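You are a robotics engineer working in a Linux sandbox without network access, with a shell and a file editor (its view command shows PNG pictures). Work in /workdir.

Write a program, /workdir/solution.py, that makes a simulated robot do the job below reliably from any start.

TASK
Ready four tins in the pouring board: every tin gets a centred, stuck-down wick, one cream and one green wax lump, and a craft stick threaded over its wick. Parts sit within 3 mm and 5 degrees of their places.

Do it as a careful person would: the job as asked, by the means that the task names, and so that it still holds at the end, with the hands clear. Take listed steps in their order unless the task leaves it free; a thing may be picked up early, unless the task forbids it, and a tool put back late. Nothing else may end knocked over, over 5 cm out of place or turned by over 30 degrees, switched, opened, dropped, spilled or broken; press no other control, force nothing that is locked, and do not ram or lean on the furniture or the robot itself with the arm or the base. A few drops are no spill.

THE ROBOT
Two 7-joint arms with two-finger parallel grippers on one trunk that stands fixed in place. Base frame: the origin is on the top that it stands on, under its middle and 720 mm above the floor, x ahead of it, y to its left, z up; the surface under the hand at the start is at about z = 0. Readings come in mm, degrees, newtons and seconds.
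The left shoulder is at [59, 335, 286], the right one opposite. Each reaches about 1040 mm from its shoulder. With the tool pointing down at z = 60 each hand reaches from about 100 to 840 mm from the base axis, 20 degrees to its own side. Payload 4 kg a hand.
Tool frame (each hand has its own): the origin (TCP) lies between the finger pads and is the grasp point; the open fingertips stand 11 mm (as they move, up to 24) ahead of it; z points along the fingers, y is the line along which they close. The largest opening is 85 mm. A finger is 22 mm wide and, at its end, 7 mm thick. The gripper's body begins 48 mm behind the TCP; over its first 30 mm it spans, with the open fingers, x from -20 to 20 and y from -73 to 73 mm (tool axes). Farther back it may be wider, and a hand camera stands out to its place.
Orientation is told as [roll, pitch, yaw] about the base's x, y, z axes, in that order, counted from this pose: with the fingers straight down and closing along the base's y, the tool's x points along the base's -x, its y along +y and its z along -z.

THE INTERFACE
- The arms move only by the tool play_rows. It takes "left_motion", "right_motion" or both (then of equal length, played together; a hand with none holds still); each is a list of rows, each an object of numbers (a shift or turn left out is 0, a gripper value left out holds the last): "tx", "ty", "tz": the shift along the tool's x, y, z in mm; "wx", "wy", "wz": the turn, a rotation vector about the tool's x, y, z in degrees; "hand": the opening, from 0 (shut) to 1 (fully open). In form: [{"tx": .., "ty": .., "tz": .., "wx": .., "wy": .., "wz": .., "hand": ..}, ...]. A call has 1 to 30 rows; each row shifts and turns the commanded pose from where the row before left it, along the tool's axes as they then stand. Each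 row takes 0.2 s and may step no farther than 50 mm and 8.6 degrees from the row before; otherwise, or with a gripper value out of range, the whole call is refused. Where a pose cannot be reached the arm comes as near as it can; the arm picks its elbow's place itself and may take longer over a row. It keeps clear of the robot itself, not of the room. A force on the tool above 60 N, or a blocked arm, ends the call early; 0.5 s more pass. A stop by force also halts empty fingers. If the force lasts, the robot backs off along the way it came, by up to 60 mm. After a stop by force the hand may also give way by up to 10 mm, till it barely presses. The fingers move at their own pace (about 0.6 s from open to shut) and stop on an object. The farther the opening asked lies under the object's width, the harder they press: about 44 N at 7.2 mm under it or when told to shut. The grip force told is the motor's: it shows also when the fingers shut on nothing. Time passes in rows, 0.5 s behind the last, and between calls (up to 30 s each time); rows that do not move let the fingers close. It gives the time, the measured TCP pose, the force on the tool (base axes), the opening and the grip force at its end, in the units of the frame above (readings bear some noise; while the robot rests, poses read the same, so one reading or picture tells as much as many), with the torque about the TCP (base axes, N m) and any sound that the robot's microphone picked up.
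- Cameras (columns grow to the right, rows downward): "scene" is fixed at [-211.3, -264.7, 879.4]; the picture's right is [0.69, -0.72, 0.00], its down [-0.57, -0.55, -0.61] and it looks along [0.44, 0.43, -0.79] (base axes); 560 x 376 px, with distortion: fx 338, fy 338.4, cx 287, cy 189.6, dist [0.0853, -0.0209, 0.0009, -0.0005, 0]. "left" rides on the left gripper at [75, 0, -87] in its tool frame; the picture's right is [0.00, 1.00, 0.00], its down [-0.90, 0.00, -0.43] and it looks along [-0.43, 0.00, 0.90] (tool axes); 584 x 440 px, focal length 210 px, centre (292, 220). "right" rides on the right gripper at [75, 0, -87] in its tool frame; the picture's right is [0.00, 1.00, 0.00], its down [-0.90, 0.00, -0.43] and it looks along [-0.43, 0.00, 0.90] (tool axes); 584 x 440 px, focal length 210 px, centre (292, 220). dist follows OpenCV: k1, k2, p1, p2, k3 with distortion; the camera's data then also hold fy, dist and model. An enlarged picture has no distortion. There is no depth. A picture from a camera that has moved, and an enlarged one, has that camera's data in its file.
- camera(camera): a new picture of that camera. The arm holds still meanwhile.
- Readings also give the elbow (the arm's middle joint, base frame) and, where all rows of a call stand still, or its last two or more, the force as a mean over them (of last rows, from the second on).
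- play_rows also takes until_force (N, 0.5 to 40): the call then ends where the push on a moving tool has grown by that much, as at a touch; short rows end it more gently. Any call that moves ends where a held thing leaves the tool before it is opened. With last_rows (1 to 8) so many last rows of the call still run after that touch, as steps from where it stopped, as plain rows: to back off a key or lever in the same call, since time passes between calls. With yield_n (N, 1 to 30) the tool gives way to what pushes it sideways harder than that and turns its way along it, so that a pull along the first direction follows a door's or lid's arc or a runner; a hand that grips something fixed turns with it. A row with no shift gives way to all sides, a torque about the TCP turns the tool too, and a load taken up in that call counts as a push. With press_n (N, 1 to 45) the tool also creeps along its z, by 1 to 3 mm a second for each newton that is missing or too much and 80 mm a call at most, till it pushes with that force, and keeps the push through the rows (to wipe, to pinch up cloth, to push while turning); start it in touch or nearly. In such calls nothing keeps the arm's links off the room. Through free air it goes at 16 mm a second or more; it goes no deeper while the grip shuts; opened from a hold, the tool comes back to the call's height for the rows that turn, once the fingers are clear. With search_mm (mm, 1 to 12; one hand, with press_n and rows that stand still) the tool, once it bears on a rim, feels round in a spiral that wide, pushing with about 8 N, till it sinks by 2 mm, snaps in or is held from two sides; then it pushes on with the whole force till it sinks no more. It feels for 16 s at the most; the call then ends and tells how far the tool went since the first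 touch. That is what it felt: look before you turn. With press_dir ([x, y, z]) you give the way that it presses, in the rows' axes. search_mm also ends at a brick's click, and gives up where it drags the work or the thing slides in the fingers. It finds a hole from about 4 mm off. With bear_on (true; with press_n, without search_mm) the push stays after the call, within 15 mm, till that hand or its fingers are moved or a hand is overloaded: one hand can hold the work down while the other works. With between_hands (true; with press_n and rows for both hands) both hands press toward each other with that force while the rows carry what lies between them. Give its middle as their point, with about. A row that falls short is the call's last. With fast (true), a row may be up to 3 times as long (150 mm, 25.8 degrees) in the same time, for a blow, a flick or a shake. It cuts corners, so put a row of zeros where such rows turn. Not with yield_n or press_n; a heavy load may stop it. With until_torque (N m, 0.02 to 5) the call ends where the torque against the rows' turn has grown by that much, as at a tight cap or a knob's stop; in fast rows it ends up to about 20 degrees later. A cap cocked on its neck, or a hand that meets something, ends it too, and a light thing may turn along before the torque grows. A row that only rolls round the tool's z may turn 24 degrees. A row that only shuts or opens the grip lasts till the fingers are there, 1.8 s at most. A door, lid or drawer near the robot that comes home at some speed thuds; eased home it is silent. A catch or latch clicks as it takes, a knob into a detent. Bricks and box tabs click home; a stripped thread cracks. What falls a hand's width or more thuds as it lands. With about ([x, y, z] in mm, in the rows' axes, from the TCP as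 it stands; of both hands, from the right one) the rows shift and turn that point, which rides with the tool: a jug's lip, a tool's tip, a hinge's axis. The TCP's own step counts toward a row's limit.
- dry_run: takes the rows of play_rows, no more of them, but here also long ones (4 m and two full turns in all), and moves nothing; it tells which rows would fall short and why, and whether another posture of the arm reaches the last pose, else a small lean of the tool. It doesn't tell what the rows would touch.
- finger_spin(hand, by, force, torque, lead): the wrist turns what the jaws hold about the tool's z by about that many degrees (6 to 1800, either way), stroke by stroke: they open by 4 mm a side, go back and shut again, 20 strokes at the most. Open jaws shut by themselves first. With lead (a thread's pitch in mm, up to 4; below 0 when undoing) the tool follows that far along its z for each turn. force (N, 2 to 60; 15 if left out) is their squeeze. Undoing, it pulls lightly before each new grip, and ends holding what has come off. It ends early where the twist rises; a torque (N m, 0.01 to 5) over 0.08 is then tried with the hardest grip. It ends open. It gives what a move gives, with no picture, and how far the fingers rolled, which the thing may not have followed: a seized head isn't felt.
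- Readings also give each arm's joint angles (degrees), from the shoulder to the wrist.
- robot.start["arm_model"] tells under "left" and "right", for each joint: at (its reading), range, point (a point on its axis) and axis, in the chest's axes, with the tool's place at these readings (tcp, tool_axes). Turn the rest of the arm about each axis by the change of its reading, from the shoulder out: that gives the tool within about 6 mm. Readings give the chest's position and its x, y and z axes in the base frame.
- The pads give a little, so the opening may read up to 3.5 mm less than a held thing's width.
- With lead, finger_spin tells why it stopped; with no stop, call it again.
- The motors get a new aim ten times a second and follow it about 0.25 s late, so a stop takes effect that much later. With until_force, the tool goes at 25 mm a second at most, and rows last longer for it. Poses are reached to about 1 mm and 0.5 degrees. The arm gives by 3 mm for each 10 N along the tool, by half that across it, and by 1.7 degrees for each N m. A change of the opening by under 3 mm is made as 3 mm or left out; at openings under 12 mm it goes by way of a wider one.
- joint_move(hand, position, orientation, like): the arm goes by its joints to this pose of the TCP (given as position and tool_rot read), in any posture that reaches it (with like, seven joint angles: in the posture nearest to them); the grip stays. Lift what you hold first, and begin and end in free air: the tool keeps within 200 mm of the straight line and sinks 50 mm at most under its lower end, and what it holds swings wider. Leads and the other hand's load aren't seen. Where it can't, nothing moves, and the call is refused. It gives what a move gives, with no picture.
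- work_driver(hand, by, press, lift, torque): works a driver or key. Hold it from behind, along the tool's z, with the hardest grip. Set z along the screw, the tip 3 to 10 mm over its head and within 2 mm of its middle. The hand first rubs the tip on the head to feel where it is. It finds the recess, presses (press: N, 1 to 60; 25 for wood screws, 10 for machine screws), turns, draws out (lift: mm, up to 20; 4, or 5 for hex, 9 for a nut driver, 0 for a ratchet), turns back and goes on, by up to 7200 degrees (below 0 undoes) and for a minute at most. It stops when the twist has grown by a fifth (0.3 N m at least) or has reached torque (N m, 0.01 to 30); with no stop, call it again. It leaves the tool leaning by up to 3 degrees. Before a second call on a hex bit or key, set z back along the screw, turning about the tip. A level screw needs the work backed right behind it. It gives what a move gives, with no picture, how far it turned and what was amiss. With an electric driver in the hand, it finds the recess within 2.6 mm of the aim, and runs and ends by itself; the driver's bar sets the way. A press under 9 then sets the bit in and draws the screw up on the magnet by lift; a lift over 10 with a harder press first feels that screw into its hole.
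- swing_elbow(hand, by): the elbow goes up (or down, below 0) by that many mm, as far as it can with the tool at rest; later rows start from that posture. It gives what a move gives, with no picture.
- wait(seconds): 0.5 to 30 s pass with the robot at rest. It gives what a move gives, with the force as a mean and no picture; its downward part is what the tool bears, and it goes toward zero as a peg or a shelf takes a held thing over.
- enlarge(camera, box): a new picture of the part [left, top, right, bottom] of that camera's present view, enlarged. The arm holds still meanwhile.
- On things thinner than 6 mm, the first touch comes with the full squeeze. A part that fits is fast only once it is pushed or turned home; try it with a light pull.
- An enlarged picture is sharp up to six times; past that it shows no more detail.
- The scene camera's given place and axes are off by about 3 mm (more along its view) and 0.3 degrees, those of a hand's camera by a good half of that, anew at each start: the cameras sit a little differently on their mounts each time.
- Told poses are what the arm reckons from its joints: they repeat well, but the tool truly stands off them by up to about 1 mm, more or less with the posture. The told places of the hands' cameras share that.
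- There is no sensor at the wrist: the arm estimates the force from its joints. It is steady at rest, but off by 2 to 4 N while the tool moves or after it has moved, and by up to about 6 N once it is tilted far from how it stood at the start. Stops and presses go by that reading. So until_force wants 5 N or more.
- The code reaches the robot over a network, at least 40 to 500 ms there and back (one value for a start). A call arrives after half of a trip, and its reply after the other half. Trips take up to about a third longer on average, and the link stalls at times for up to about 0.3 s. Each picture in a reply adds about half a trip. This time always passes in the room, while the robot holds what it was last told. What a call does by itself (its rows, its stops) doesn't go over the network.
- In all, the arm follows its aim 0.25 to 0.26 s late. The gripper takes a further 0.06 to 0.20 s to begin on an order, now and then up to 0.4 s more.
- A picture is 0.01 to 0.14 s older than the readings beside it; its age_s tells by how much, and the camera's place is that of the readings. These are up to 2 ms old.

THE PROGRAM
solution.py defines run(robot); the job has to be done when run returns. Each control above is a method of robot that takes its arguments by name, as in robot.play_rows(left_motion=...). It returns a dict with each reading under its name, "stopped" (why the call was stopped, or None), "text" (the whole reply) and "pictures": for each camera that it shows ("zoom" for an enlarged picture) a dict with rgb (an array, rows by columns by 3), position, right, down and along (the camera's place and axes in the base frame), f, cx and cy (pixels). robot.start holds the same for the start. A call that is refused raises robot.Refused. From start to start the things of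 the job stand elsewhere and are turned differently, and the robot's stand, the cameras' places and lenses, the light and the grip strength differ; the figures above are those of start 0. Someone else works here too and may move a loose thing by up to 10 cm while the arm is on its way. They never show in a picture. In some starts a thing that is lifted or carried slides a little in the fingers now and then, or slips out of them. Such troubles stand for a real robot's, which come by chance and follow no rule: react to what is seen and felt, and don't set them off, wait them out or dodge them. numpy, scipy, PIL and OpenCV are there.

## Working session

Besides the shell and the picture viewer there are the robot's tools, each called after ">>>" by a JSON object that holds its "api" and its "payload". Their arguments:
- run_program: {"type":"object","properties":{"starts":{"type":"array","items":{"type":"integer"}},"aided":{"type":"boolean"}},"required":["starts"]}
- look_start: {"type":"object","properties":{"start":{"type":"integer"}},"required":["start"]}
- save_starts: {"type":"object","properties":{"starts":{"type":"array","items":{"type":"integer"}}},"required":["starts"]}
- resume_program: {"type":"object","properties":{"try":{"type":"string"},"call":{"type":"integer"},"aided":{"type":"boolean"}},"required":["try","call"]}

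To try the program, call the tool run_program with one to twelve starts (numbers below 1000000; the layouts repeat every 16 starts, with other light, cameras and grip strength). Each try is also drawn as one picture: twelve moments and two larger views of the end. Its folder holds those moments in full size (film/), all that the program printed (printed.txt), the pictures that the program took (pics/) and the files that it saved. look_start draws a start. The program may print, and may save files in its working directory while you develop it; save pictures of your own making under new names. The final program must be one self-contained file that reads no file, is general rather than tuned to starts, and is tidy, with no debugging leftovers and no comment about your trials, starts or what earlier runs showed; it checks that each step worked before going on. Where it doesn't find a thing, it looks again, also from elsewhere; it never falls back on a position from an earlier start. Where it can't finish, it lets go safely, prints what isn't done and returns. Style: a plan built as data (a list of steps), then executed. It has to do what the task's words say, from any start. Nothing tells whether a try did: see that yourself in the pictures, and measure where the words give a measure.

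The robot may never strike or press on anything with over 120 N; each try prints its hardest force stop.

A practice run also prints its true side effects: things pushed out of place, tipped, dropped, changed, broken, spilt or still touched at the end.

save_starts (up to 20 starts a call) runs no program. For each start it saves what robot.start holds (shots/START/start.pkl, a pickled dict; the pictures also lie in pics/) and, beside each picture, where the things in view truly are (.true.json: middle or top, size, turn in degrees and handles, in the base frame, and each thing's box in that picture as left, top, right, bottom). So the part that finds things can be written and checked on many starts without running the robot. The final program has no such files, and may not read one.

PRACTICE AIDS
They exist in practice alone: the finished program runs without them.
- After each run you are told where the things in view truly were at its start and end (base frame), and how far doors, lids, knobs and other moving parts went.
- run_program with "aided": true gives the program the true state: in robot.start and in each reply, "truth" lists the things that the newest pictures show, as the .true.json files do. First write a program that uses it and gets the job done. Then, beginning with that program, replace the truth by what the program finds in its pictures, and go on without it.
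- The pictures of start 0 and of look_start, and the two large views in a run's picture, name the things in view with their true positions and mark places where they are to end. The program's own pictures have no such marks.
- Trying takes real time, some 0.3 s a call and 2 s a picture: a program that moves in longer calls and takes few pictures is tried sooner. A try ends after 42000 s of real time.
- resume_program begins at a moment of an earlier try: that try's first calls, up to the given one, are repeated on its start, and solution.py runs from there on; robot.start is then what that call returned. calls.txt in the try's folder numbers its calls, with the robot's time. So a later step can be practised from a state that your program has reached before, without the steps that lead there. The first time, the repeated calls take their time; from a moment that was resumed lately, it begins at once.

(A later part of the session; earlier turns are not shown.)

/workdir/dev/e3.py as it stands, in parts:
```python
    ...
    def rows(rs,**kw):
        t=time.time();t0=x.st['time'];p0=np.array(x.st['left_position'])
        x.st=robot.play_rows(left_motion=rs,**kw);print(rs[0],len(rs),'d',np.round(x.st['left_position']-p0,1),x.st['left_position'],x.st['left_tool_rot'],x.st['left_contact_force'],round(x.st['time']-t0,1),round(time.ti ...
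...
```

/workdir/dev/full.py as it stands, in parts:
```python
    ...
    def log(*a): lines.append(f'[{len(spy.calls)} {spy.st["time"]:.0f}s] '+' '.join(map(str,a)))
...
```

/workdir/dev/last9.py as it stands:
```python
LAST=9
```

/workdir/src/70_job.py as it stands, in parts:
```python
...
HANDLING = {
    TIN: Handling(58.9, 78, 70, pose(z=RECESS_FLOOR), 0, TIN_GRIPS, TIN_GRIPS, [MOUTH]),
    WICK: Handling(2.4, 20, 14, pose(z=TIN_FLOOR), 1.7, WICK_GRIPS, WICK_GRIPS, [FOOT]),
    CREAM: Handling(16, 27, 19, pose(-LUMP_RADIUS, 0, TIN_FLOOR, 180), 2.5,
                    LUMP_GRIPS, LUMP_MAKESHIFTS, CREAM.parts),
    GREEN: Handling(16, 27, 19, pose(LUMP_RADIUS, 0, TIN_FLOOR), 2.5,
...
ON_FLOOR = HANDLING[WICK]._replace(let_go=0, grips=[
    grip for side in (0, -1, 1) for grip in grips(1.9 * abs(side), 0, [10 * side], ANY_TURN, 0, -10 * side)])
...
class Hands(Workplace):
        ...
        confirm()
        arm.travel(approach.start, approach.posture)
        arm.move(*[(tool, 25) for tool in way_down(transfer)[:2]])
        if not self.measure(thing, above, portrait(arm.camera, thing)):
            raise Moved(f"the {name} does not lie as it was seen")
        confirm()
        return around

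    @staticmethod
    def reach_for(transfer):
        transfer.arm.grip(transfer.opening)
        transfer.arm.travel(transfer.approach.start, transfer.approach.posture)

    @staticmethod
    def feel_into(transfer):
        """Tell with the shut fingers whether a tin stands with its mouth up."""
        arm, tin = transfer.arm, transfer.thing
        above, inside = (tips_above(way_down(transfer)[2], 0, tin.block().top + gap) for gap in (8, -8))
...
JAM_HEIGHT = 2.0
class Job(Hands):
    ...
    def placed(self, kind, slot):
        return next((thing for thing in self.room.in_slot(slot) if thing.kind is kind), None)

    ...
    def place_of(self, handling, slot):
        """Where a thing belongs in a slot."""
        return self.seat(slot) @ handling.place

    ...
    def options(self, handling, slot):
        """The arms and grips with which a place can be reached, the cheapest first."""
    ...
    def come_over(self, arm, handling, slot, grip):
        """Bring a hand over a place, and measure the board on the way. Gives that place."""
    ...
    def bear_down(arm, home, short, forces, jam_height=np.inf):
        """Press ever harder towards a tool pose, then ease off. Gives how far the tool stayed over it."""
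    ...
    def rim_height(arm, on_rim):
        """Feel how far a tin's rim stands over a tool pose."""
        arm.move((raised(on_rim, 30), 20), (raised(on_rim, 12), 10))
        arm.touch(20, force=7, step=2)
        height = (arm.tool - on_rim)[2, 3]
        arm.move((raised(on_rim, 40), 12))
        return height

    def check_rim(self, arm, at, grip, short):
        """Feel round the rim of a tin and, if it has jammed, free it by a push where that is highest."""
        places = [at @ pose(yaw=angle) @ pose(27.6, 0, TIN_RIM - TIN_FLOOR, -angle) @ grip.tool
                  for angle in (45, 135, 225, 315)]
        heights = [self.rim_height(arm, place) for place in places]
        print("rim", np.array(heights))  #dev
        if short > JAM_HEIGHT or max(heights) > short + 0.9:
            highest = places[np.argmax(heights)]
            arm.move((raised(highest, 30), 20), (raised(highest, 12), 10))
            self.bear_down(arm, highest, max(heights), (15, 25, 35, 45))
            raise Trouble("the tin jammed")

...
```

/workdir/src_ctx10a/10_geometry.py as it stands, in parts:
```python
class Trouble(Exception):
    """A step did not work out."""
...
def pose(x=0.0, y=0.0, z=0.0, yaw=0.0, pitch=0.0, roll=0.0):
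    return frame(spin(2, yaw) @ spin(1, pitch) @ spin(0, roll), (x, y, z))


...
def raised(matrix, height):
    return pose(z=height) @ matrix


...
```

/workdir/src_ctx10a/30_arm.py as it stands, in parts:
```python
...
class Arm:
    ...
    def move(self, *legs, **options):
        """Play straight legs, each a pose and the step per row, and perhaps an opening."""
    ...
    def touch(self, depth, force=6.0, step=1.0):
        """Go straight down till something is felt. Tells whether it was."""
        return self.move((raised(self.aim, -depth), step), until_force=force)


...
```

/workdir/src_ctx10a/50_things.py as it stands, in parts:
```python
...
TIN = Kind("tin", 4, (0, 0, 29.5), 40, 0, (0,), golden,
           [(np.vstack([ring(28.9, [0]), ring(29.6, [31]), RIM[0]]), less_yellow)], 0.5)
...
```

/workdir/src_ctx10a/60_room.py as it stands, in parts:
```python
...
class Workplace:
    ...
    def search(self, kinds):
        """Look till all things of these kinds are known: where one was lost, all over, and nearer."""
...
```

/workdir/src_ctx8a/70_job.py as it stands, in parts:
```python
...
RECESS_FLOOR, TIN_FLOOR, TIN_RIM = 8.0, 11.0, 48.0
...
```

>>> {"api": "run_program", "payload": {"starts": [225,226,228,229,231,234,235,236,237,238,247,258], "aided": true}}

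```text
start 225: the program ran to its end; ended at 324 s after 189 calls; force stops 0; side effects: none; picture: runs/066_start225/film.png
truly, at the start (base frame, mm): pouring board middle [393.0, 220.0, 9.0], turned -30.0 degrees; small gold tin middle [798.0, 402.0, 20.0], turned -14.0 degrees; sticky-footed wick middle [205.0, 207.0, 37.0], turned -72.0 degrees; soy wax lump middle [424.0, 455.0, 9.0], turned -88.0 degrees; green wax lump middle [600.0, 423.0, 9.0], turned -163.0 degrees; drilled craft stick middle [324.0, 69.0, 15.0], turned -129.0 degrees; small gold tin middle [612.0, 534.0, 20.0], turned -9.0 degrees; sticky-footed wick middle [162.0, 193.0, 37.0], turned -72.0 degrees; soy wax lump middle [587.0, 687.0, 9.0], turned -123.0 degrees; green wax lump middle [713.0, 527.0, 15.0], turned 174.0 degrees; drilled craft stick middle [294.0, 32.0, 15.0], turned -129.0 degrees; small gold tin middle [616.0, 307.0, 20.0], turned -87.0 degrees; sticky-footed wick middle [118.0, 179.0, 37.0], turned -72.0 degrees; soy wax lump middle [493.0, 536.0, 9.0], turned -170.0 degrees; green wax lump middle [767.0, 513.0, 15.0], turned -26.0 degrees; drilled craft stick middle [263.0, -5.0, 15.0], turned -129.0 degrees
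truly, at the end (base frame, mm): pouring board middle [393.0, 220.0, 9.0], turned -30.0 degrees; small gold tin middle [294.0, 278.0, 28.0], turned -149.0 degrees; sticky-footed wick middle [205.0, 207.0, 37.0], turned -72.0 degrees; soy wax lump middle [424.0, 455.0, 9.0], turned -88.0 degrees; green wax lump middle [600.0, 423.0, 9.0], turned -163.0 degrees; drilled craft stick middle [324.0, 69.0, 15.0], turned -129.0 degrees; small gold tin middle [360.0, 240.0, 28.0], turned -99.0 degrees; sticky-footed wick middle [162.0, 193.0, 37.0], turned -72.0 degrees; soy wax lump middle [587.0, 687.0, 9.0], turned -123.0 degrees; green wax lump middle [713.0, 527.0, 15.0], turned 174.0 degrees; drilled craft stick middle [294.0, 32.0, 15.0], turned -129.0 degrees; small gold tin middle [492.0, 164.0, 28.0], turned -117.0 degrees; sticky-footed wick middle [118.0, 179.0, 37.0], turned -72.0 degrees; soy wax lump middle [493.0, 536.0, 9.0], turned -170.0 degrees; green wax lump middle [767.0, 513.0, 15.0], turned -26.0 degrees; drilled craft stick middle [263.0, -5.0, 15.0], turned -129.0 degrees

start 226: the program ran to its end; ended at 430 s after 208 calls; force stops 0; side effects: none; picture: runs/066_start226/film.png
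truly, at the start (base frame, mm): pouring board middle [271.0, 374.0, 9.0], turned 48.0 degrees; small gold tin middle [433.0, 253.0, 20.0], turned -30.0 degrees; sticky-footed wick middle [260.0, 180.0, 37.0], turned -51.0 degrees; soy wax lump middle [684.0, 699.0, 9.0], turned 23.0 degrees; green wax lump middle [354.0, 330.0, 9.0], turned -104.0 degrees; drilled craft stick middle [390.0, 50.0, 15.0], turned -136.0 degrees; small gold tin middle [584.0, 748.0, 20.0], turned -122.0 degrees; sticky-footed wick middle [224.0, 151.0, 37.0], turned -51.0 degrees; soy wax lump middle [606.0, 453.0, 9.0], turned 139.0 degrees; green wax lump middle [584.0, 581.0, 9.0], turned -132.0 degrees; drilled craft stick middle [355.0, 17.0, 15.0], turned -136.0 degrees; small gold tin middle [412.0, 141.0, 20.0], turned -169.0 degrees; sticky-footed wick middle [188.0, 122.0, 37.0], turned -51.0 degrees; soy wax lump middle [516.0, 461.0, 9.0], turned 77.0 degrees; green wax lump middle [702.0, 358.0, 9.0], turned 99.0 degrees; drilled craft stick middle [321.0, -16.0, 15.0], turned -136.0 degrees
truly, at the end (base frame, mm): pouring board middle [272.0, 373.0, 9.0], turned 49.0 degrees; small gold tin middle [348.0, 459.0, 28.0], turned 4.0 degrees; sticky-footed wick middle [260.0, 180.0, 37.0], turned -51.0 degrees; soy wax lump middle [684.0, 699.0, 9.0], turned 23.0 degrees; green wax lump middle [354.0, 330.0, 9.0], turned -104.0 degrees; drilled craft stick middle [390.0, 50.0, 15.0], turned -136.0 degrees; small gold tin middle [197.0, 288.0, 28.0], turned 92.0 degrees; sticky-footed wick middle [224.0, 151.0, 37.0], turned -51.0 degrees; soy wax lump middle [606.0, 453.0, 9.0], turned 139.0 degrees; green wax lump middle [584.0, 581.0, 9.0], turned -132.0 degrees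; drilled craft stick middle [355.0, 17.0, 15.0], turned -136.0 degrees; small gold tin middle [297.0, 401.0, 28.0], turned -120.0 degrees; sticky-footed wick middle [188.0, 122.0, 37.0], turned -51.0 degrees; soy wax lump middle [516.0, 461.0, 9.0], turned 77.0 degrees; drilled craft stick middle [321.0, -16.0, 15.0], turned -136.0 degrees; small gold tin middle [247.0, 345.0, 28.0], turned -56.0 degrees

start 228: the program ran to its end; ended at 321 s after 194 calls; force stops 0; side effects: none; picture: runs/066_start228/film.png
truly, at the start (base frame, mm): pouring board middle [268.0, 118.0, 9.0], turned 30.0 degrees; small gold tin middle [127.0, 478.0, 20.0], turned 42.0 degrees; sticky-footed wick middle [240.0, -114.0, 37.0], turned 5.0 degrees; soy wax lump middle [501.0, 192.0, 9.0], turned 107.0 degrees; green wax lump middle [303.0, 642.0, 9.0], turned -104.0 degrees; drilled craft stick middle [469.0, -144.0, 15.0], turned -119.0 degrees; small gold tin middle [461.0, 376.0, 20.0], turned 91.0 degrees; sticky-footed wick middle [244.0, -159.0, 37.0], turned 5.0 degrees; soy wax lump middle [154.0, 672.0, 9.0], turned -15.0 degrees; green wax lump middle [458.0, 446.0, 9.0], turned -68.0 degrees; drilled craft stick middle [445.0, -186.0, 15.0], turned -119.0 degrees; small gold tin middle [271.0, 369.0, 20.0], turned 113.0 degrees; sticky-footed wick middle [247.0, -205.0, 37.0], turned 5.0 degrees; soy wax lump middle [376.0, 551.0, 15.0], turned -92.0 degrees; green wax lump middle [450.0, 311.0, 9.0], turned 58.0 degrees; drilled craft stick middle [422.0, -228.0, 15.0], turned -119.0 degrees
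truly, at the end (base frame, mm): pouring board middle [268.0, 118.0, 9.0], turned 30.0 degrees; small gold tin middle [169.0, 62.0, 28.0], turned -28.0 degrees; sticky-footed wick middle [240.0, -114.0, 37.0], turned 5.0 degrees; green wax lump middle [303.0, 642.0, 9.0], turned -104.0 degrees; drilled craft stick middle [469.0, -144.0, 15.0], turned -119.0 degrees; small gold tin middle [367.0, 174.0, 28.0], turned 46.0 degrees; sticky-footed wick middle [244.0, -159.0, 37.0], turned 5.0 degrees; soy wax lump middle [154.0, 672.0, 9.0], turned -15.0 degrees; green wax lump middle [458.0, 446.0, 9.0], turned -68.0 degrees; drilled craft stick middle [445.0, -186.0, 15.0], turned -119.0 degrees; small gold tin middle [235.0, 99.0, 28.0], turned 142.0 degrees; sticky-footed wick middle [247.0, -205.0, 37.0], turned 5.0 degrees; soy wax lump middle [376.0, 551.0, 15.0], turned -92.0 degrees; green wax lump middle [450.0, 311.0, 9.0], turned 58.0 degrees; drilled craft stick middle [422.0, -228.0, 15.0], turned -119.0 degrees; small gold tin middle [301.0, 137.0, 28.0], turned 154.0 degrees

start 229: the program ran to its end; ended at 277 s after 180 calls; force stops 0; side effects: none; picture: runs/066_start229/film.png
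truly, at the start (base frame, mm): pouring board middle [456.0, 387.0, 9.0], turned 31.0 degrees; small gold tin middle [471.0, 594.0, 20.0], turned -48.0 degrees; sticky-footed wick middle [235.0, 251.0, 37.0], turned -17.0 degrees; soy wax lump middle [798.0, 645.0, 15.0], turned -51.0 degrees; green wax lump middle [803.0, 564.0, 15.0], turned -123.0 degrees; drilled craft stick middle [439.0, 107.0, 15.0], turned -138.0 degrees; small gold tin middle [627.0, 533.0, 20.0], turned -112.0 degrees; sticky-footed wick middle [221.0, 208.0, 37.0], turned -17.0 degrees; soy wax lump middle [691.0, 321.0, 9.0], turned -59.0 degrees; green wax lump middle [575.0, 598.0, 9.0], turned -115.0 degrees; drilled craft stick middle [403.0, 75.0, 15.0], turned -138.0 degrees; small gold tin middle [748.0, 525.0, 20.0], turned -33.0 degrees; sticky-footed wick middle [208.0, 164.0, 37.0], turned -17.0 degrees; soy wax lump middle [941.0, 661.0, 9.0], turned 117.0 degrees; green wax lump middle [681.0, 444.0, 9.0], turned 75.0 degrees; drilled craft stick middle [367.0, 43.0, 15.0], turned -138.0 degrees
truly, at the end (base frame, mm): pouring board middle [456.0, 387.0, 9.0], turned 31.0 degrees; small gold tin middle [489.0, 407.0, 28.0], turned -62.0 degrees; sticky-footed wick middle [235.0, 251.0, 37.0], turned -17.0 degrees; soy wax lump middle [798.0, 645.0, 15.0], turned -51.0 degrees; green wax lump middle [803.0, 564.0, 15.0], turned -123.0 degrees; drilled craft stick middle [439.0, 107.0, 15.0], turned -138.0 degrees; small gold tin middle [554.0, 446.0, 28.0], turned -127.0 degrees; sticky-footed wick middle [221.0, 208.0, 37.0], turned -17.0 degrees; soy wax lump middle [691.0, 321.0, 9.0], turned -59.0 degrees; green wax lump middle [575.0, 598.0, 9.0], turned -115.0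 degrees; drilled craft stick middle [403.0, 75.0, 15.0], turned -138.0 degrees; small gold tin middle [423.0, 368.0, 28.0], turned -92.0 degrees; sticky-footed wick middle [208.0, 164.0, 37.0], turned -17.0 degrees; soy wax lump middle [941.0, 661.0, 9.0], turned 117.0 degrees; green wax lump middle [681.0, 444.0, 9.0], turned 75.0 degrees; drilled craft stick middle [367.0, 43.0, 15.0], turned -138.0 degrees

start 231: the program ran to its end; ended at 315 s after 186 calls; force stops 0; side effects: none; picture: runs/066_start231/film.png
truly, at the start (base frame, mm): pouring board middle [514.0, 52.0, 9.0], turned -37.0 degrees; small gold tin middle [400.0, 418.0, 20.0], turned 170.0 degrees; sticky-footed wick middle [204.0, 274.0, 37.0], turned -59.0 degrees; soy wax lump middle [464.0, 347.0, 9.0], turned 37.0 degrees; green wax lump middle [699.0, 423.0, 9.0], turned -132.0 degrees; drilled craft stick middle [280.0, 136.0, 15.0], turned -140.0 degrees; small gold tin middle [657.0, 239.0, 20.0], turned -72.0 degrees; sticky-footed wick middle [164.0, 250.0, 37.0], turned -59.0 degrees; soy wax lump middle [687.0, 488.0, 9.0], turned 38.0 degrees; green wax lump middle [643.0, 433.0, 9.0], turned -175.0 degrees; drilled craft stick middle [243.0, 105.0, 15.0], turned -140.0 degrees; small gold tin middle [535.0, 363.0, 20.0], turned -139.0 degrees; sticky-footed wick middle [125.0, 226.0, 37.0], turned -59.0 degrees; soy wax lump middle [510.0, 479.0, 9.0], turned -49.0 degrees; green wax lump middle [529.0, 172.0, 9.0], turned -151.0 degrees; drilled craft stick middle [206.0, 74.0, 15.0], turned -140.0 degrees
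truly, at the end (base frame, mm): pouring board middle [514.0, 53.0, 9.0], turned -37.0 degrees; small gold tin middle [484.0, 76.0, 28.0], turned 88.0 degrees; sticky-footed wick middle [204.0, 274.0, 37.0], turned -59.0 degrees; soy wax lump middle [464.0, 347.0, 9.0], turned 37.0 degrees; green wax lump middle [699.0, 423.0, 9.0], turned -132.0 degrees; drilled craft stick middle [280.0, 136.0, 15.0], turned -140.0 degrees; small gold tin middle [605.0, -17.0, 28.0], turned -140.0 degrees; sticky-footed wick middle [164.0, 250.0, 37.0], turned -59.0 degrees; soy wax lump middle [687.0, 488.0, 9.0], turned 38.0 degrees; green wax lump middle [643.0, 433.0, 9.0], turned -175.0 degrees; drilled craft stick middle [243.0, 105.0, 15.0], turned -140.0 degrees; small gold tin middle [544.0, 30.0, 28.0], turned -177.0 degrees; sticky-footed wick middle [125.0, 226.0, 37.0], turned -59.0 degrees; soy wax lump middle [510.0, 479.0, 9.0], turned -49.0 degrees; green wax lump middle [529.0, 172.0, 9.0], turned -151.0 degrees; drilled craft stick middle [206.0, 74.0, 15.0], turned -140.0 degrees

start 234: the program ran to its end; ended at 371 s after 225 calls; force stops 0; side effects: none; picture: runs/066_start234/film.png
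truly, at the start (base frame, mm): pouring board middle [325.0, 199.0, 9.0], turned -86.0 degrees; small gold tin middle [475.0, 205.0, 20.0], turned 57.0 degrees; sticky-footed wick middle [198.0, -42.0, 37.0], turned -31.0 degrees; soy wax lump middle [201.0, 246.0, 9.0], turned -34.0 degrees; green wax lump middle [402.0, 745.0, 9.0], turned 91.0 degrees; drilled craft stick middle [366.0, -36.0, 15.0], turned -65.0 degrees; small gold tin middle [355.0, 509.0, 20.0], turned 20.0 degrees; sticky-footed wick middle [174.0, -82.0, 37.0], turned -31.0 degrees; green wax lump middle [184.0, 404.0, 9.0], turned 80.0 degrees; drilled craft stick middle [387.0, -80.0, 15.0], turned -65.0 degrees; small gold tin middle [40.0, 563.0, 20.0], turned -142.0 degrees; sticky-footed wick middle [151.0, -122.0, 37.0], turned -31.0 degrees; soy wax lump middle [457.0, 592.0, 9.0], turned -111.0 degrees; green wax lump middle [446.0, 356.0, 9.0], turned 85.0 degrees; drilled craft stick middle [408.0, -123.0, 15.0], turned -65.0 degrees; small gold tin middle [263.0, 460.0, 20.0], turned -8.0 degrees
truly, at the end (base frame, mm): pouring board middle [324.0, 199.0, 9.0], turned -86.0 degrees; small gold tin middle [316.0, 312.0, 28.0], turned 14.0 degrees; sticky-footed wick middle [198.0, -42.0, 37.0], turned -31.0 degrees; soy wax lump middle [201.0, 246.0, 9.0], turned -34.0 degrees; green wax lump middle [402.0, 745.0, 9.0], turned 91.0 degrees; drilled craft stick middle [366.0, -36.0, 15.0], turned -65.0 degrees; small gold tin middle [322.0, 237.0, 28.0], turned -21.0 degrees; sticky-footed wick middle [174.0, -82.0, 37.0], turned -31.0 degrees; green wax lump middle [184.0, 404.0, 9.0], turned 80.0 degrees; drilled craft stick middle [387.0, -80.0, 15.0], turned -65.0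 degrees; small gold tin middle [333.0, 85.0, 28.0], turned -93.0 degrees; sticky-footed wick middle [151.0, -122.0, 37.0], turned -31.0 degrees; soy wax lump middle [457.0, 592.0, 9.0], turned -111.0 degrees; green wax lump middle [446.0, 356.0, 9.0], turned 85.0 degrees; drilled craft stick middle [408.0, -123.0, 15.0], turned -65.0 degrees; small gold tin middle [327.0, 160.0, 28.0], turned -19.0 degrees

start 235: the program ran to its end; ended at 432 s after 230 calls; force stops 0; side effects: none; picture: runs/066_start235/film.png
truly, at the start (base frame, mm): pouring board middle [278.0, 37.0, 9.0], turned -5.0 degrees; small gold tin middle [287.0, 257.0, 20.0], turned 129.0 degrees; sticky-footed wick middle [204.0, -136.0, 37.0], turned -24.0 degrees; soy wax lump middle [6.0, 397.0, 9.0], turned 82.0 degrees; green wax lump middle [265.0, 326.0, 9.0], turned 25.0 degrees; drilled craft stick middle [440.0, -108.0, 15.0], turned -117.0 degrees; small gold tin middle [49.0, 208.0, 20.0], turned -166.0 degrees; sticky-footed wick middle [185.0, -178.0, 37.0], turned -24.0 degrees; soy wax lump middle [176.0, 402.0, 9.0], turned 82.0 degrees; green wax lump middle [261.0, 448.0, 9.0], turned -167.0 degrees; drilled craft stick middle [418.0, -150.0, 15.0], turned -117.0 degrees; small gold tin middle [17.0, 498.0, 20.0], turned 26.0 degrees; sticky-footed wick middle [166.0, -220.0, 37.0], turned -24.0 degrees; soy wax lump middle [382.0, 629.0, 9.0], turned -127.0 degrees; green wax lump middle [403.0, 298.0, 9.0], turned -173.0 degrees; drilled craft stick middle [396.0, -193.0, 15.0], turned -117.0 degrees
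truly, at the end (base frame, mm): pouring board middle [278.0, 38.0, 9.0], turned -5.0 degrees; small gold tin middle [240.0, 41.0, 28.0], turned 95.0 degrees; sticky-footed wick middle [204.0, -136.0, 37.0], turned -24.0 degrees; soy wax lump middle [6.0, 397.0, 9.0], turned 82.0 degrees; green wax lump middle [265.0, 326.0, 9.0], turned 25.0 degrees; drilled craft stick middle [440.0, -108.0, 15.0], turned -117.0 degrees; small gold tin middle [392.0, 29.0, 28.0], turned 173.0 degrees; sticky-footed wick middle [185.0, -178.0, 37.0], turned -24.0 degrees; soy wax lump middle [176.0, 402.0, 9.0], turned 82.0 degrees; green wax lump middle [261.0, 448.0, 9.0], turned -167.0 degrees; drilled craft stick middle [418.0, -150.0, 15.0], turned -117.0 degrees; small gold tin middle [316.0, 35.0, 28.0], turned -39.0 degrees; sticky-footed wick middle [166.0, -220.0, 37.0], turned -24.0 degrees; soy wax lump middle [382.0, 629.0, 9.0], turned -127.0 degrees; green wax lump middle [403.0, 298.0, 9.0], turned -173.0 degrees; drilled craft stick middle [396.0, -193.0, 15.0], turned -117.0 degrees

start 236: the program ran to its end; ended at 419 s after 219 calls; force stops 0; side effects: none; picture: runs/066_start236/film.png
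truly, at the start (base frame, mm): pouring board middle [400.0, 31.0, 9.0], turned -175.0 degrees; small gold tin middle [202.0, 357.0, 20.0], turned -98.0 degrees; sticky-footed wick middle [262.0, -95.0, 37.0], turned -11.0 degrees; soy wax lump middle [459.0, 528.0, 9.0], turned -168.0 degrees; green wax lump middle [409.0, 376.0, 9.0], turned -6.0 degrees; drilled craft stick middle [426.0, -83.0, 15.0], turned -110.0 degrees; small gold tin middle [296.0, 352.0, 20.0], turned 143.0 degrees; sticky-footed wick middle [253.0, -140.0, 37.0], turned -11.0 degrees; soy wax lump middle [264.0, 421.0, 9.0], turned -77.0 degrees; green wax lump middle [428.0, 569.0, 11.0], turned 177.0 degrees; drilled craft stick middle [410.0, -129.0, 15.0], turned -110.0 degrees; small gold tin middle [301.0, 234.0, 20.0], turned -128.0 degrees; sticky-footed wick middle [244.0, -185.0, 37.0], turned -11.0 degrees; green wax lump middle [463.0, 371.0, 9.0], turned -69.0 degrees; drilled craft stick middle [394.0, -174.0, 15.0], turned -110.0 degrees; small gold tin middle [432.0, 196.0, 20.0], turned 159.0 degrees
truly, at the end (base frame, mm): pouring board middle [400.0, 31.0, 9.0], turned -175.0 degrees; small gold tin middle [287.0, 21.0, 28.0], turned -138.0 degrees; sticky-footed wick middle [262.0, -95.0, 37.0], turned -11.0 degrees; soy wax lump middle [459.0, 528.0, 9.0], turned -168.0 degrees; green wax lump middle [409.0, 376.0, 9.0], turned -6.0 degrees; drilled craft stick middle [426.0, -83.0, 15.0], turned -110.0 degrees; small gold tin middle [438.0, 35.0, 28.0], turned 72.0 degrees; sticky-footed wick middle [253.0, -140.0, 37.0], turned -11.0 degrees; soy wax lump middle [264.0, 421.0, 9.0], turned -77.0 degrees; green wax lump middle [428.0, 569.0, 11.0], turned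 177.0 degrees; drilled craft stick middle [410.0, -129.0, 15.0], turned -110.0 degrees; small gold tin middle [362.0, 28.0, 28.0], turned -161.0 degrees; sticky-footed wick middle [244.0, -185.0, 37.0], turned -11.0 degrees; soy wax lump middle [76.0, 404.0, 9.0], turned 122.0 degrees; green wax lump middle [463.0, 371.0, 9.0], turned -69.0 degrees; drilled craft stick middle [394.0, -174.0, 15.0], turned -110.0 degrees

start 237: the program ran to its end; ended at 362 s after 214 calls; force stops 0; side effects: none; picture: runs/066_start237/film.png
truly, at the start (base frame, mm): pouring board middle [427.0, 279.0, 9.0], turned -18.0 degrees; small gold tin middle [66.0, 669.0, 20.0], turned -115.0 degrees; sticky-footed wick middle [244.0, 102.0, 37.0], turned -20.0 degrees; soy wax lump middle [99.0, 494.0, 9.0], turned 105.0 degrees; green wax lump middle [454.0, 854.0, 9.0], turned 22.0 degrees; drilled craft stick middle [367.0, 49.0, 15.0], turned -72.0 degrees; small gold tin middle [175.0, 326.0, 20.0], turned -52.0 degrees; sticky-footed wick middle [228.0, 59.0, 37.0], turned -20.0 degrees; soy wax lump middle [321.0, 713.0, 15.0], turned -128.0 degrees; green wax lump middle [322.0, 579.0, 9.0], turned 88.0 degrees; drilled craft stick middle [381.0, 3.0, 15.0], turned -72.0 degrees; small gold tin middle [439.0, 506.0, 20.0], turned -20.0 degrees; sticky-footed wick middle [212.0, 16.0, 37.0], turned -20.0 degrees; soy wax lump middle [351.0, 438.0, 9.0], turned -13.0 degrees; green wax lump middle [353.0, 475.0, 9.0], turned -51.0 degrees; drilled craft stick middle [396.0, -43.0, 15.0], turned -72.0 degrees
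truly, at the end (base frame, mm): pouring board middle [426.0, 278.0, 9.0], turned -18.0 degrees; small gold tin middle [390.0, 289.0, 28.0], turned 92.0 degrees; sticky-footed wick middle [244.0, 102.0, 37.0], turned -20.0 degrees; soy wax lump middle [99.0, 494.0, 9.0], turned 105.0 degrees; green wax lump middle [454.0, 854.0, 9.0], turned 22.0 degrees; drilled craft stick middle [367.0, 49.0, 15.0], turned -72.0 degrees; small gold tin middle [535.0, 242.0, 28.0], turned -101.0 degrees; sticky-footed wick middle [228.0, 59.0, 37.0], turned -20.0 degrees; soy wax lump middle [321.0, 713.0, 15.0], turned -128.0 degrees; green wax lump middle [322.0, 579.0, 9.0], turned 88.0 degrees; drilled craft stick middle [381.0, 3.0, 15.0], turned -72.0 degrees; small gold tin middle [318.0, 313.0, 28.0], turned -23.0 degrees; sticky-footed wick middle [212.0, 16.0, 37.0], turned -20.0 degrees; soy wax lump middle [351.0, 438.0, 9.0], turned -13.0 degrees; green wax lump middle [353.0, 475.0, 9.0], turned -51.0 degrees; drilled craft stick middle [396.0, -43.0, 15.0], turned -72.0 degrees

start 238: the program ran to its end; ended at 519 s after 305 calls; force stops 0; side effects: none; picture: runs/066_start238/film.png
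truly, at the start (base frame, mm): pouring board middle [503.0, 130.0, 9.0], turned -57.0 degrees; small gold tin middle [683.0, 431.0, 20.0], turned -147.0 degrees; sticky-footed wick middle [254.0, 219.0, 37.0], turned -65.0 degrees; soy wax lump middle [440.0, 609.0, 9.0], turned 99.0 degrees; green wax lump middle [742.0, 565.0, 15.0], turned 173.0 degrees; drilled craft stick middle [331.0, 23.0, 15.0], turned -149.0 degrees; small gold tin middle [412.0, 409.0, 20.0], turned 137.0 degrees; sticky-footed wick middle [213.0, 200.0, 37.0], turned -65.0 degrees; soy wax lump middle [678.0, 161.0, 9.0], turned -81.0 degrees; green wax lump middle [613.0, 614.0, 9.0], turned -64.0 degrees; drilled craft stick middle [289.0, -2.0, 15.0], turned -149.0 degrees; small gold tin middle [474.0, 539.0, 20.0], turned 120.0 degrees; sticky-footed wick middle [171.0, 180.0, 37.0], turned -65.0 degrees; soy wax lump middle [871.0, 557.0, 15.0], turned -76.0 degrees; green wax lump middle [581.0, 460.0, 9.0], turned 43.0 degrees; drilled craft stick middle [248.0, -26.0, 15.0], turned -149.0 degrees
truly, at the end (base frame, mm): pouring board middle [503.0, 129.0, 9.0], turned -57.0 degrees; small gold tin middle [482.0, 161.0, 28.0], turned 156.0 degrees; sticky-footed wick middle [254.0, 219.0, 37.0], turned -65.0 degrees; soy wax lump middle [440.0, 609.0, 9.0], turned 99.0 degrees; green wax lump middle [742.0, 565.0, 15.0], turned 173.0 degrees; drilled craft stick middle [331.0, 23.0, 15.0], turned -149.0 degrees; small gold tin middle [441.0, 225.0, 28.0], turned 79.0 degrees; sticky-footed wick middle [213.0, 200.0, 37.0], turned -65.0 degrees; soy wax lump middle [678.0, 161.0, 9.0], turned -81.0 degrees; green wax lump middle [613.0, 614.0, 9.0], turned -64.0 degrees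; drilled craft stick middle [289.0, -2.0, 15.0], turned -149.0 degrees; small gold tin middle [523.0, 97.0, 28.0], turned 109.0 degrees; sticky-footed wick middle [171.0, 180.0, 37.0], turned -65.0 degrees; green wax lump middle [581.0, 460.0, 9.0], turned 43.0 degrees; drilled craft stick middle [248.0, -26.0, 15.0], turned -149.0 degrees; small gold tin middle [565.0, 33.0, 28.0], turned -51.0 degrees

start 247: the program ran to its end; ended at 408 s after 270 calls; force stops 0; side effects: none; picture: runs/066_start247/film.png
truly, at the start (base frame, mm): pouring board middle [514.0, 52.0, 9.0], turned -37.0 degrees; small gold tin middle [400.0, 418.0, 20.0], turned 170.0 degrees; sticky-footed wick middle [204.0, 274.0, 37.0], turned -59.0 degrees; soy wax lump middle [464.0, 347.0, 9.0], turned 37.0 degrees; green wax lump middle [699.0, 423.0, 9.0], turned -132.0 degrees; drilled craft stick middle [280.0, 136.0, 15.0], turned -140.0 degrees; small gold tin middle [657.0, 239.0, 20.0], turned -72.0 degrees; sticky-footed wick middle [164.0, 250.0, 37.0], turned -59.0 degrees; soy wax lump middle [687.0, 488.0, 9.0], turned 38.0 degrees; green wax lump middle [643.0, 433.0, 9.0], turned -175.0 degrees; drilled craft stick middle [243.0, 105.0, 15.0], turned -140.0 degrees; small gold tin middle [535.0, 363.0, 20.0], turned -139.0 degrees; soy wax lump middle [510.0, 479.0, 9.0], turned -49.0 degrees; green wax lump middle [529.0, 172.0, 9.0], turned -151.0 degrees; drilled craft stick middle [206.0, 74.0, 15.0], turned -140.0 degrees; small gold tin middle [585.0, 464.0, 20.0], turned 133.0 degrees
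truly, at the end (base frame, mm): pouring board middle [514.0, 52.0, 9.0], turned -37.0 degrees; small gold tin middle [484.0, 75.0, 28.0], turned 73.0 degrees; soy wax lump middle [464.0, 347.0, 9.0], turned 37.0 degrees; drilled craft stick middle [280.0, 136.0, 15.0], turned -140.0 degrees; small gold tin middle [605.0, -18.0, 28.0], turned -108.0 degrees; soy wax lump middle [687.0, 488.0, 9.0], turned 38.0 degrees; green wax lump middle [643.0, 433.0, 9.0], turned -175.0 degrees; drilled craft stick middle [243.0, 105.0, 15.0], turned -140.0 degrees; small gold tin middle [545.0, 29.0, 28.0], turned 159.0 degrees; sticky-footed wick middle [125.0, 226.0, 37.0], turned -59.0 degrees; soy wax lump middle [510.0, 479.0, 9.0], turned -49.0 degrees; green wax lump middle [529.0, 172.0, 9.0], turned -151.0 degrees; drilled craft stick middle [206.0, 74.0, 15.0], turned -140.0 degrees; small gold tin middle [424.0, 121.0, 28.0], turned 51.0 degrees; sticky-footed wick middle [85.0, 203.0, 37.0], turned -59.0 degrees; soy wax lump middle [436.0, 276.0, 9.0], turned -145.0 degrees

start 258: the program ran to its end; ended at 465 s after 222 calls; force stops 0; side effects: none; picture: runs/066_start258/film.png
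truly, at the start (base frame, mm): pouring board middle [272.0, 374.0, 9.0], turned 48.0 degrees; small gold tin middle [433.0, 253.0, 20.0], turned -30.0 degrees; sticky-footed wick middle [260.0, 180.0, 37.0], turned -51.0 degrees; soy wax lump middle [684.0, 698.0, 9.0], turned 23.0 degrees; green wax lump middle [355.0, 330.0, 9.0], turned -104.0 degrees; drilled craft stick middle [390.0, 50.0, 15.0], turned -136.0 degrees; small gold tin middle [584.0, 748.0, 20.0], turned -122.0 degrees; sticky-footed wick middle [224.0, 151.0, 37.0], turned -51.0 degrees; soy wax lump middle [606.0, 453.0, 9.0], turned 139.0 degrees; green wax lump middle [584.0, 581.0, 9.0], turned -132.0 degrees; drilled craft stick middle [355.0, 17.0, 15.0], turned -136.0 degrees; small gold tin middle [412.0, 140.0, 20.0], turned -169.0 degrees; sticky-footed wick middle [188.0, 122.0, 37.0], turned -51.0 degrees; soy wax lump middle [516.0, 461.0, 9.0], turned 77.0 degrees; green wax lump middle [702.0, 358.0, 9.0], turned 99.0 degrees; drilled craft stick middle [321.0, -16.0, 15.0], turned -136.0 degrees
truly, at the end (base frame, mm): pouring board middle [272.0, 374.0, 9.0], turned 49.0 degrees; small gold tin middle [347.0, 460.0, 28.0], turned 4.0 degrees; sticky-footed wick middle [260.0, 180.0, 37.0], turned -51.0 degrees; soy wax lump middle [684.0, 698.0, 9.0], turned 23.0 degrees; green wax lump middle [355.0, 330.0, 9.0], turned -104.0 degrees; drilled craft stick middle [390.0, 50.0, 15.0], turned -136.0 degrees; small gold tin middle [247.0, 346.0, 28.0], turned 137.0 degrees; sticky-footed wick middle [224.0, 151.0, 37.0], turned -51.0 degrees; soy wax lump middle [606.0, 453.0, 9.0], turned 139.0 degrees; green wax lump middle [584.0, 581.0, 9.0], turned -132.0 degrees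; drilled craft stick middle [355.0, 17.0, 15.0], turned -136.0 degrees; small gold tin middle [297.0, 402.0, 28.0], turned -120.0 degrees; soy wax lump middle [516.0, 461.0, 9.0], turned 77.0 degrees; green wax lump middle [702.0, 358.0, 9.0], turned 99.0 degrees; drilled craft stick middle [321.0, -16.0, 15.0], turned -136.0 degrees; small gold tin middle [197.0, 288.0, 28.0], turned 96.0 degrees
```

```bash
cd /workdir && python3 - <<'E'
import glob,re
for f in sorted(glob.glob('runs/066*/log.txt')):
    cur=None;rows=[]
    for l in open(f):
        m=re.search(r'\] \d\d (tin \d), (.*)',l)
        if m:
            cur=[f.split('/')[1][-3:],m[1],[]] if m[2].startswith('pressed') else None
            if cur: rows.append(cur)
            continue
        if 'FAILED' in l or 'Traceback' in l: print(f,l)
        if cur:
            m=re.search(r'pressed \[(.*?)\] \[(.*?)\]',l)
            if m: cur[2].append(f'{float(m[1].split()[2])}@{round(float(m[2].split()[2]))}')
            elif '] rim' in l: cur[2].append(l.split('] rim')[1].strip())
            elif '!!' in l: cur[2].append('<'+l.strip().split(': ',1)[1][:40]+'>')
        elif '!!' in l: print(f,l.strip())
    for r in rows:
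        if len(r[2])>3: print(r[0],r[1],*r[2])
E
```

```text
runs/066_start225/log.txt [58 111s] !! tin 1, set in: the tin does not lie as it was seen
226 tin 4 3.9@31 6.1@13 0.1@12 -0.7@28 -0.8@37 <the tin jammed> -0.7@24 -1.2@38 -1.0@44
runs/066_start228/log.txt [91 153s] !! tin 2, set in: the tin does not lie as it was seen
runs/066_start228/log.txt [97 162s] !! tin 2, set in: the tin is not where it was seen
runs/066_start234/log.txt [67 122s] !! tin 1, set in: it slipped out of the fingers
234 tin 1 3.8@38 7.5@14 7.0@25 6.4@36 -0.8@29 <the tin jammed> -0.5@24 -0.7@45
runs/066_start235/log.txt [133 233s] !! tin 3, set in: the tin does not lie as it was seen
runs/066_start235/log.txt [141 255s] !! tin 3, set in: the tin is not where it was seen
runs/066_start235/log.txt [194 374s] !! tin 4, set in: the right arm has no clear way
runs/066_start236/log.txt [104 218s] !! tin 2, set in: it slipped out of the fingers
237 tin 3 2.7@31 4.6@12 1.9@16 0.4@29 0.1@41 <the tin jammed> -0.2@28 -0.4@43 -0.4@49
238 tin 3 6.1@34 6.4@13 -0.9@11 -1.6@32 -1.7@43 <the tin jammed> 3.7@32 7.9@11 7.7@21 7.0@30 -0.4@25 <the tin jammed> 0.0@24 -0.4@39 -0.4@44
247 tin 4 4.5@35 4.9@15 -0.5@17 -0.8@37 -1.2@47 <the tin jammed> 3.3@33 7.5@12 7.0@22 6.9@31 6.6@41 <the tin jammed> 2.2@32 5.3@13 4.8@23 -0.6@19 -1.3@39 <the tin jammed> -0.9@26 -1.2@42 -1.3@49
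258 tin 4 4.7@32 5.9@14 5.7@23 -0.9@21 -1.7@39 <the tin jammed> 1.3@26 -0.2@36 -1.0@43
```

```bash
cd /workdir && grep -B1 " rim " runs/066*/log.txt | cut -c14-100 | grep -v "^$"
```

```text
t226/log.txt-[174 362s]   pressed [ 0.  -0.2  3.9] [-0.6 -5.4 30.9]
t226/log.txt:[188 389s]   rim [6.3 5.  2.7 4.6]
t234/log.txt-[78 138s]   pressed [ 0.4 -0.3  3.8] [-0.9  0.6 38.2]
t234/log.txt:[92 161s]   rim [0.1 5.7 8.  3.7]
t237/log.txt-[147 240s]   pressed [-0.3  0.3  2.7] [-3.6  3.4 31. ]
t237/log.txt:[161 263s]   rim [6.  5.7 1.3 2. ]
t238/log.txt-[204 355s]   pressed [-0.4 -0.   6.1] [-3.1  1.3 33.8]
t238/log.txt:[218 379s]   rim [6.6 6.6 6.8 6.6]
t238/log.txt-[233 406s]   pressed [-0.3  0.2  3.7] [-4.   1.7 32.4]
t238/log.txt:[247 430s]   rim [7.9 7.1 1.4 3.2]
t247/log.txt-[179 265s]   pressed [-0.2 -0.4  4.5] [-3.2  2.1 34.8]
t247/log.txt:[193 286s]   rim [4.5 5.9 6.  4.6]
t247/log.txt-[208 310s]   pressed [ 0.  -0.1  3.3] [-2.8  2.  32.6]
t247/log.txt:[222 332s]   rim [8.3 6.3 0.  2.9]
t247/log.txt-[237 355s]   pressed [-0.2 -0.1  2.2] [-2.4  2.8 32.2]
t247/log.txt:[251 378s]   rim [5.9 5.5 0.6 1.4]
t258/log.txt-[187 399s]   pressed [ 0.3 -0.3  4.7] [ 0.1 -6.  32.4]
t258/log.txt:[201 425s]   rim [6.1 5.2 4.4 5.4]
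```

```bash
cd /workdir && python3 - <<'E'
s=open('src/70_job.py').read()
a=s.index('    def check_rim');b=s.index('    @staticmethod\n    def press_wick')
new='''    def level_tin(self, arm, at, grip):
        """Feel round the rim of a tin and, if it is cocked, push where that is highest."""
        places = [at @ pose(yaw=angle) @ pose(27.6, 0, TIN_RIM - TIN_FLOOR, -angle) @ grip.tool
                  for angle in (45, 135, 225, 315)]
        heights = [self.rim_height(arm, place) for place in places]
        print("rim", np.array(heights))  #dev
        if np.ptp(heights) > JAM_HEIGHT:
            highest = places[np.argmax(heights)]
            arm.move((raised(highest, 30), 20), (raised(highest, 12), 10))
            self.bear_down(arm, highest, max(heights), (15, 25, 35, 45))
            arm.move((raised(highest, 40), 12))

    def press_tin(self, slot):
        """Push a tin home by its floor. One that jams is levelled first, lest it snap in with a blow."""
        _, arm, grip = self.options(ON_FLOOR, slot)[0]
        arm.grip(0)
        at = self.come_over(arm, ON_FLOOR, slot, grip)
        above = arm.aim
        for jam_height in (JAM_HEIGHT, np.inf):
            arm.move((raised(at, 50) @ grip.tool, 25))
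            if arm.touch(38, force=12, step=5):
                raise Trouble("the fingers do not pass into the tin")
            short = self.bear_down(arm, at @ grip.tool, JAM_HEIGHT, (30, 42, 48), jam_height)
            arm.move((above, 20))
            if short < 0.8:
                break
            self.level_tin(arm, at, grip)
            arm.move((above, 20))
        if short > JAM_HEIGHT:
            raise Trouble("the tin jammed")
        self.placed(TIN, slot).pose = self.place_of(HANDLING[TIN], slot)

'''
s=s[:a]+new+s[b:]
open('src/70_job.py','w').write(s)
E
./build.sh dev/full.py dev/last9.py
cat > dev/press2.py <<'E'
import glob,re,sys
for f in sorted(glob.glob(f'runs/{sys.argv[1]}*/log.txt')):
    cur=None;rows=[]
    for l in open(f):
        m=re.search(r'\] \d\d (tin \d), (.*)',l)
        if m:
            cur=[f.split('/')[1][-3:],m[1],[]] if m[2].startswith('pressed') else None
            if cur: rows.append(cur)
            continue
        if 'FAILED' in l or 'Traceback' in l: print(f,l)
        if cur:
            m=re.search(r'pressed \[(.*?)\] \[(.*?)\]',l)
            if m: cur[2].append(f'{float(m[1].split()[2])}@{round(float(m[2].split()[2]))}')
            elif '  rim' in l: cur[2].append(l.split('  rim')[1].strip())
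            elif '!!' in l: cur[2].append('<'+l.strip().split(': ',1)[1][:40]+'>')
    for r in rows:
        if len(r[2])>3: print(r[0],r[1],*r[2])
E
```

```text
(no output)
```

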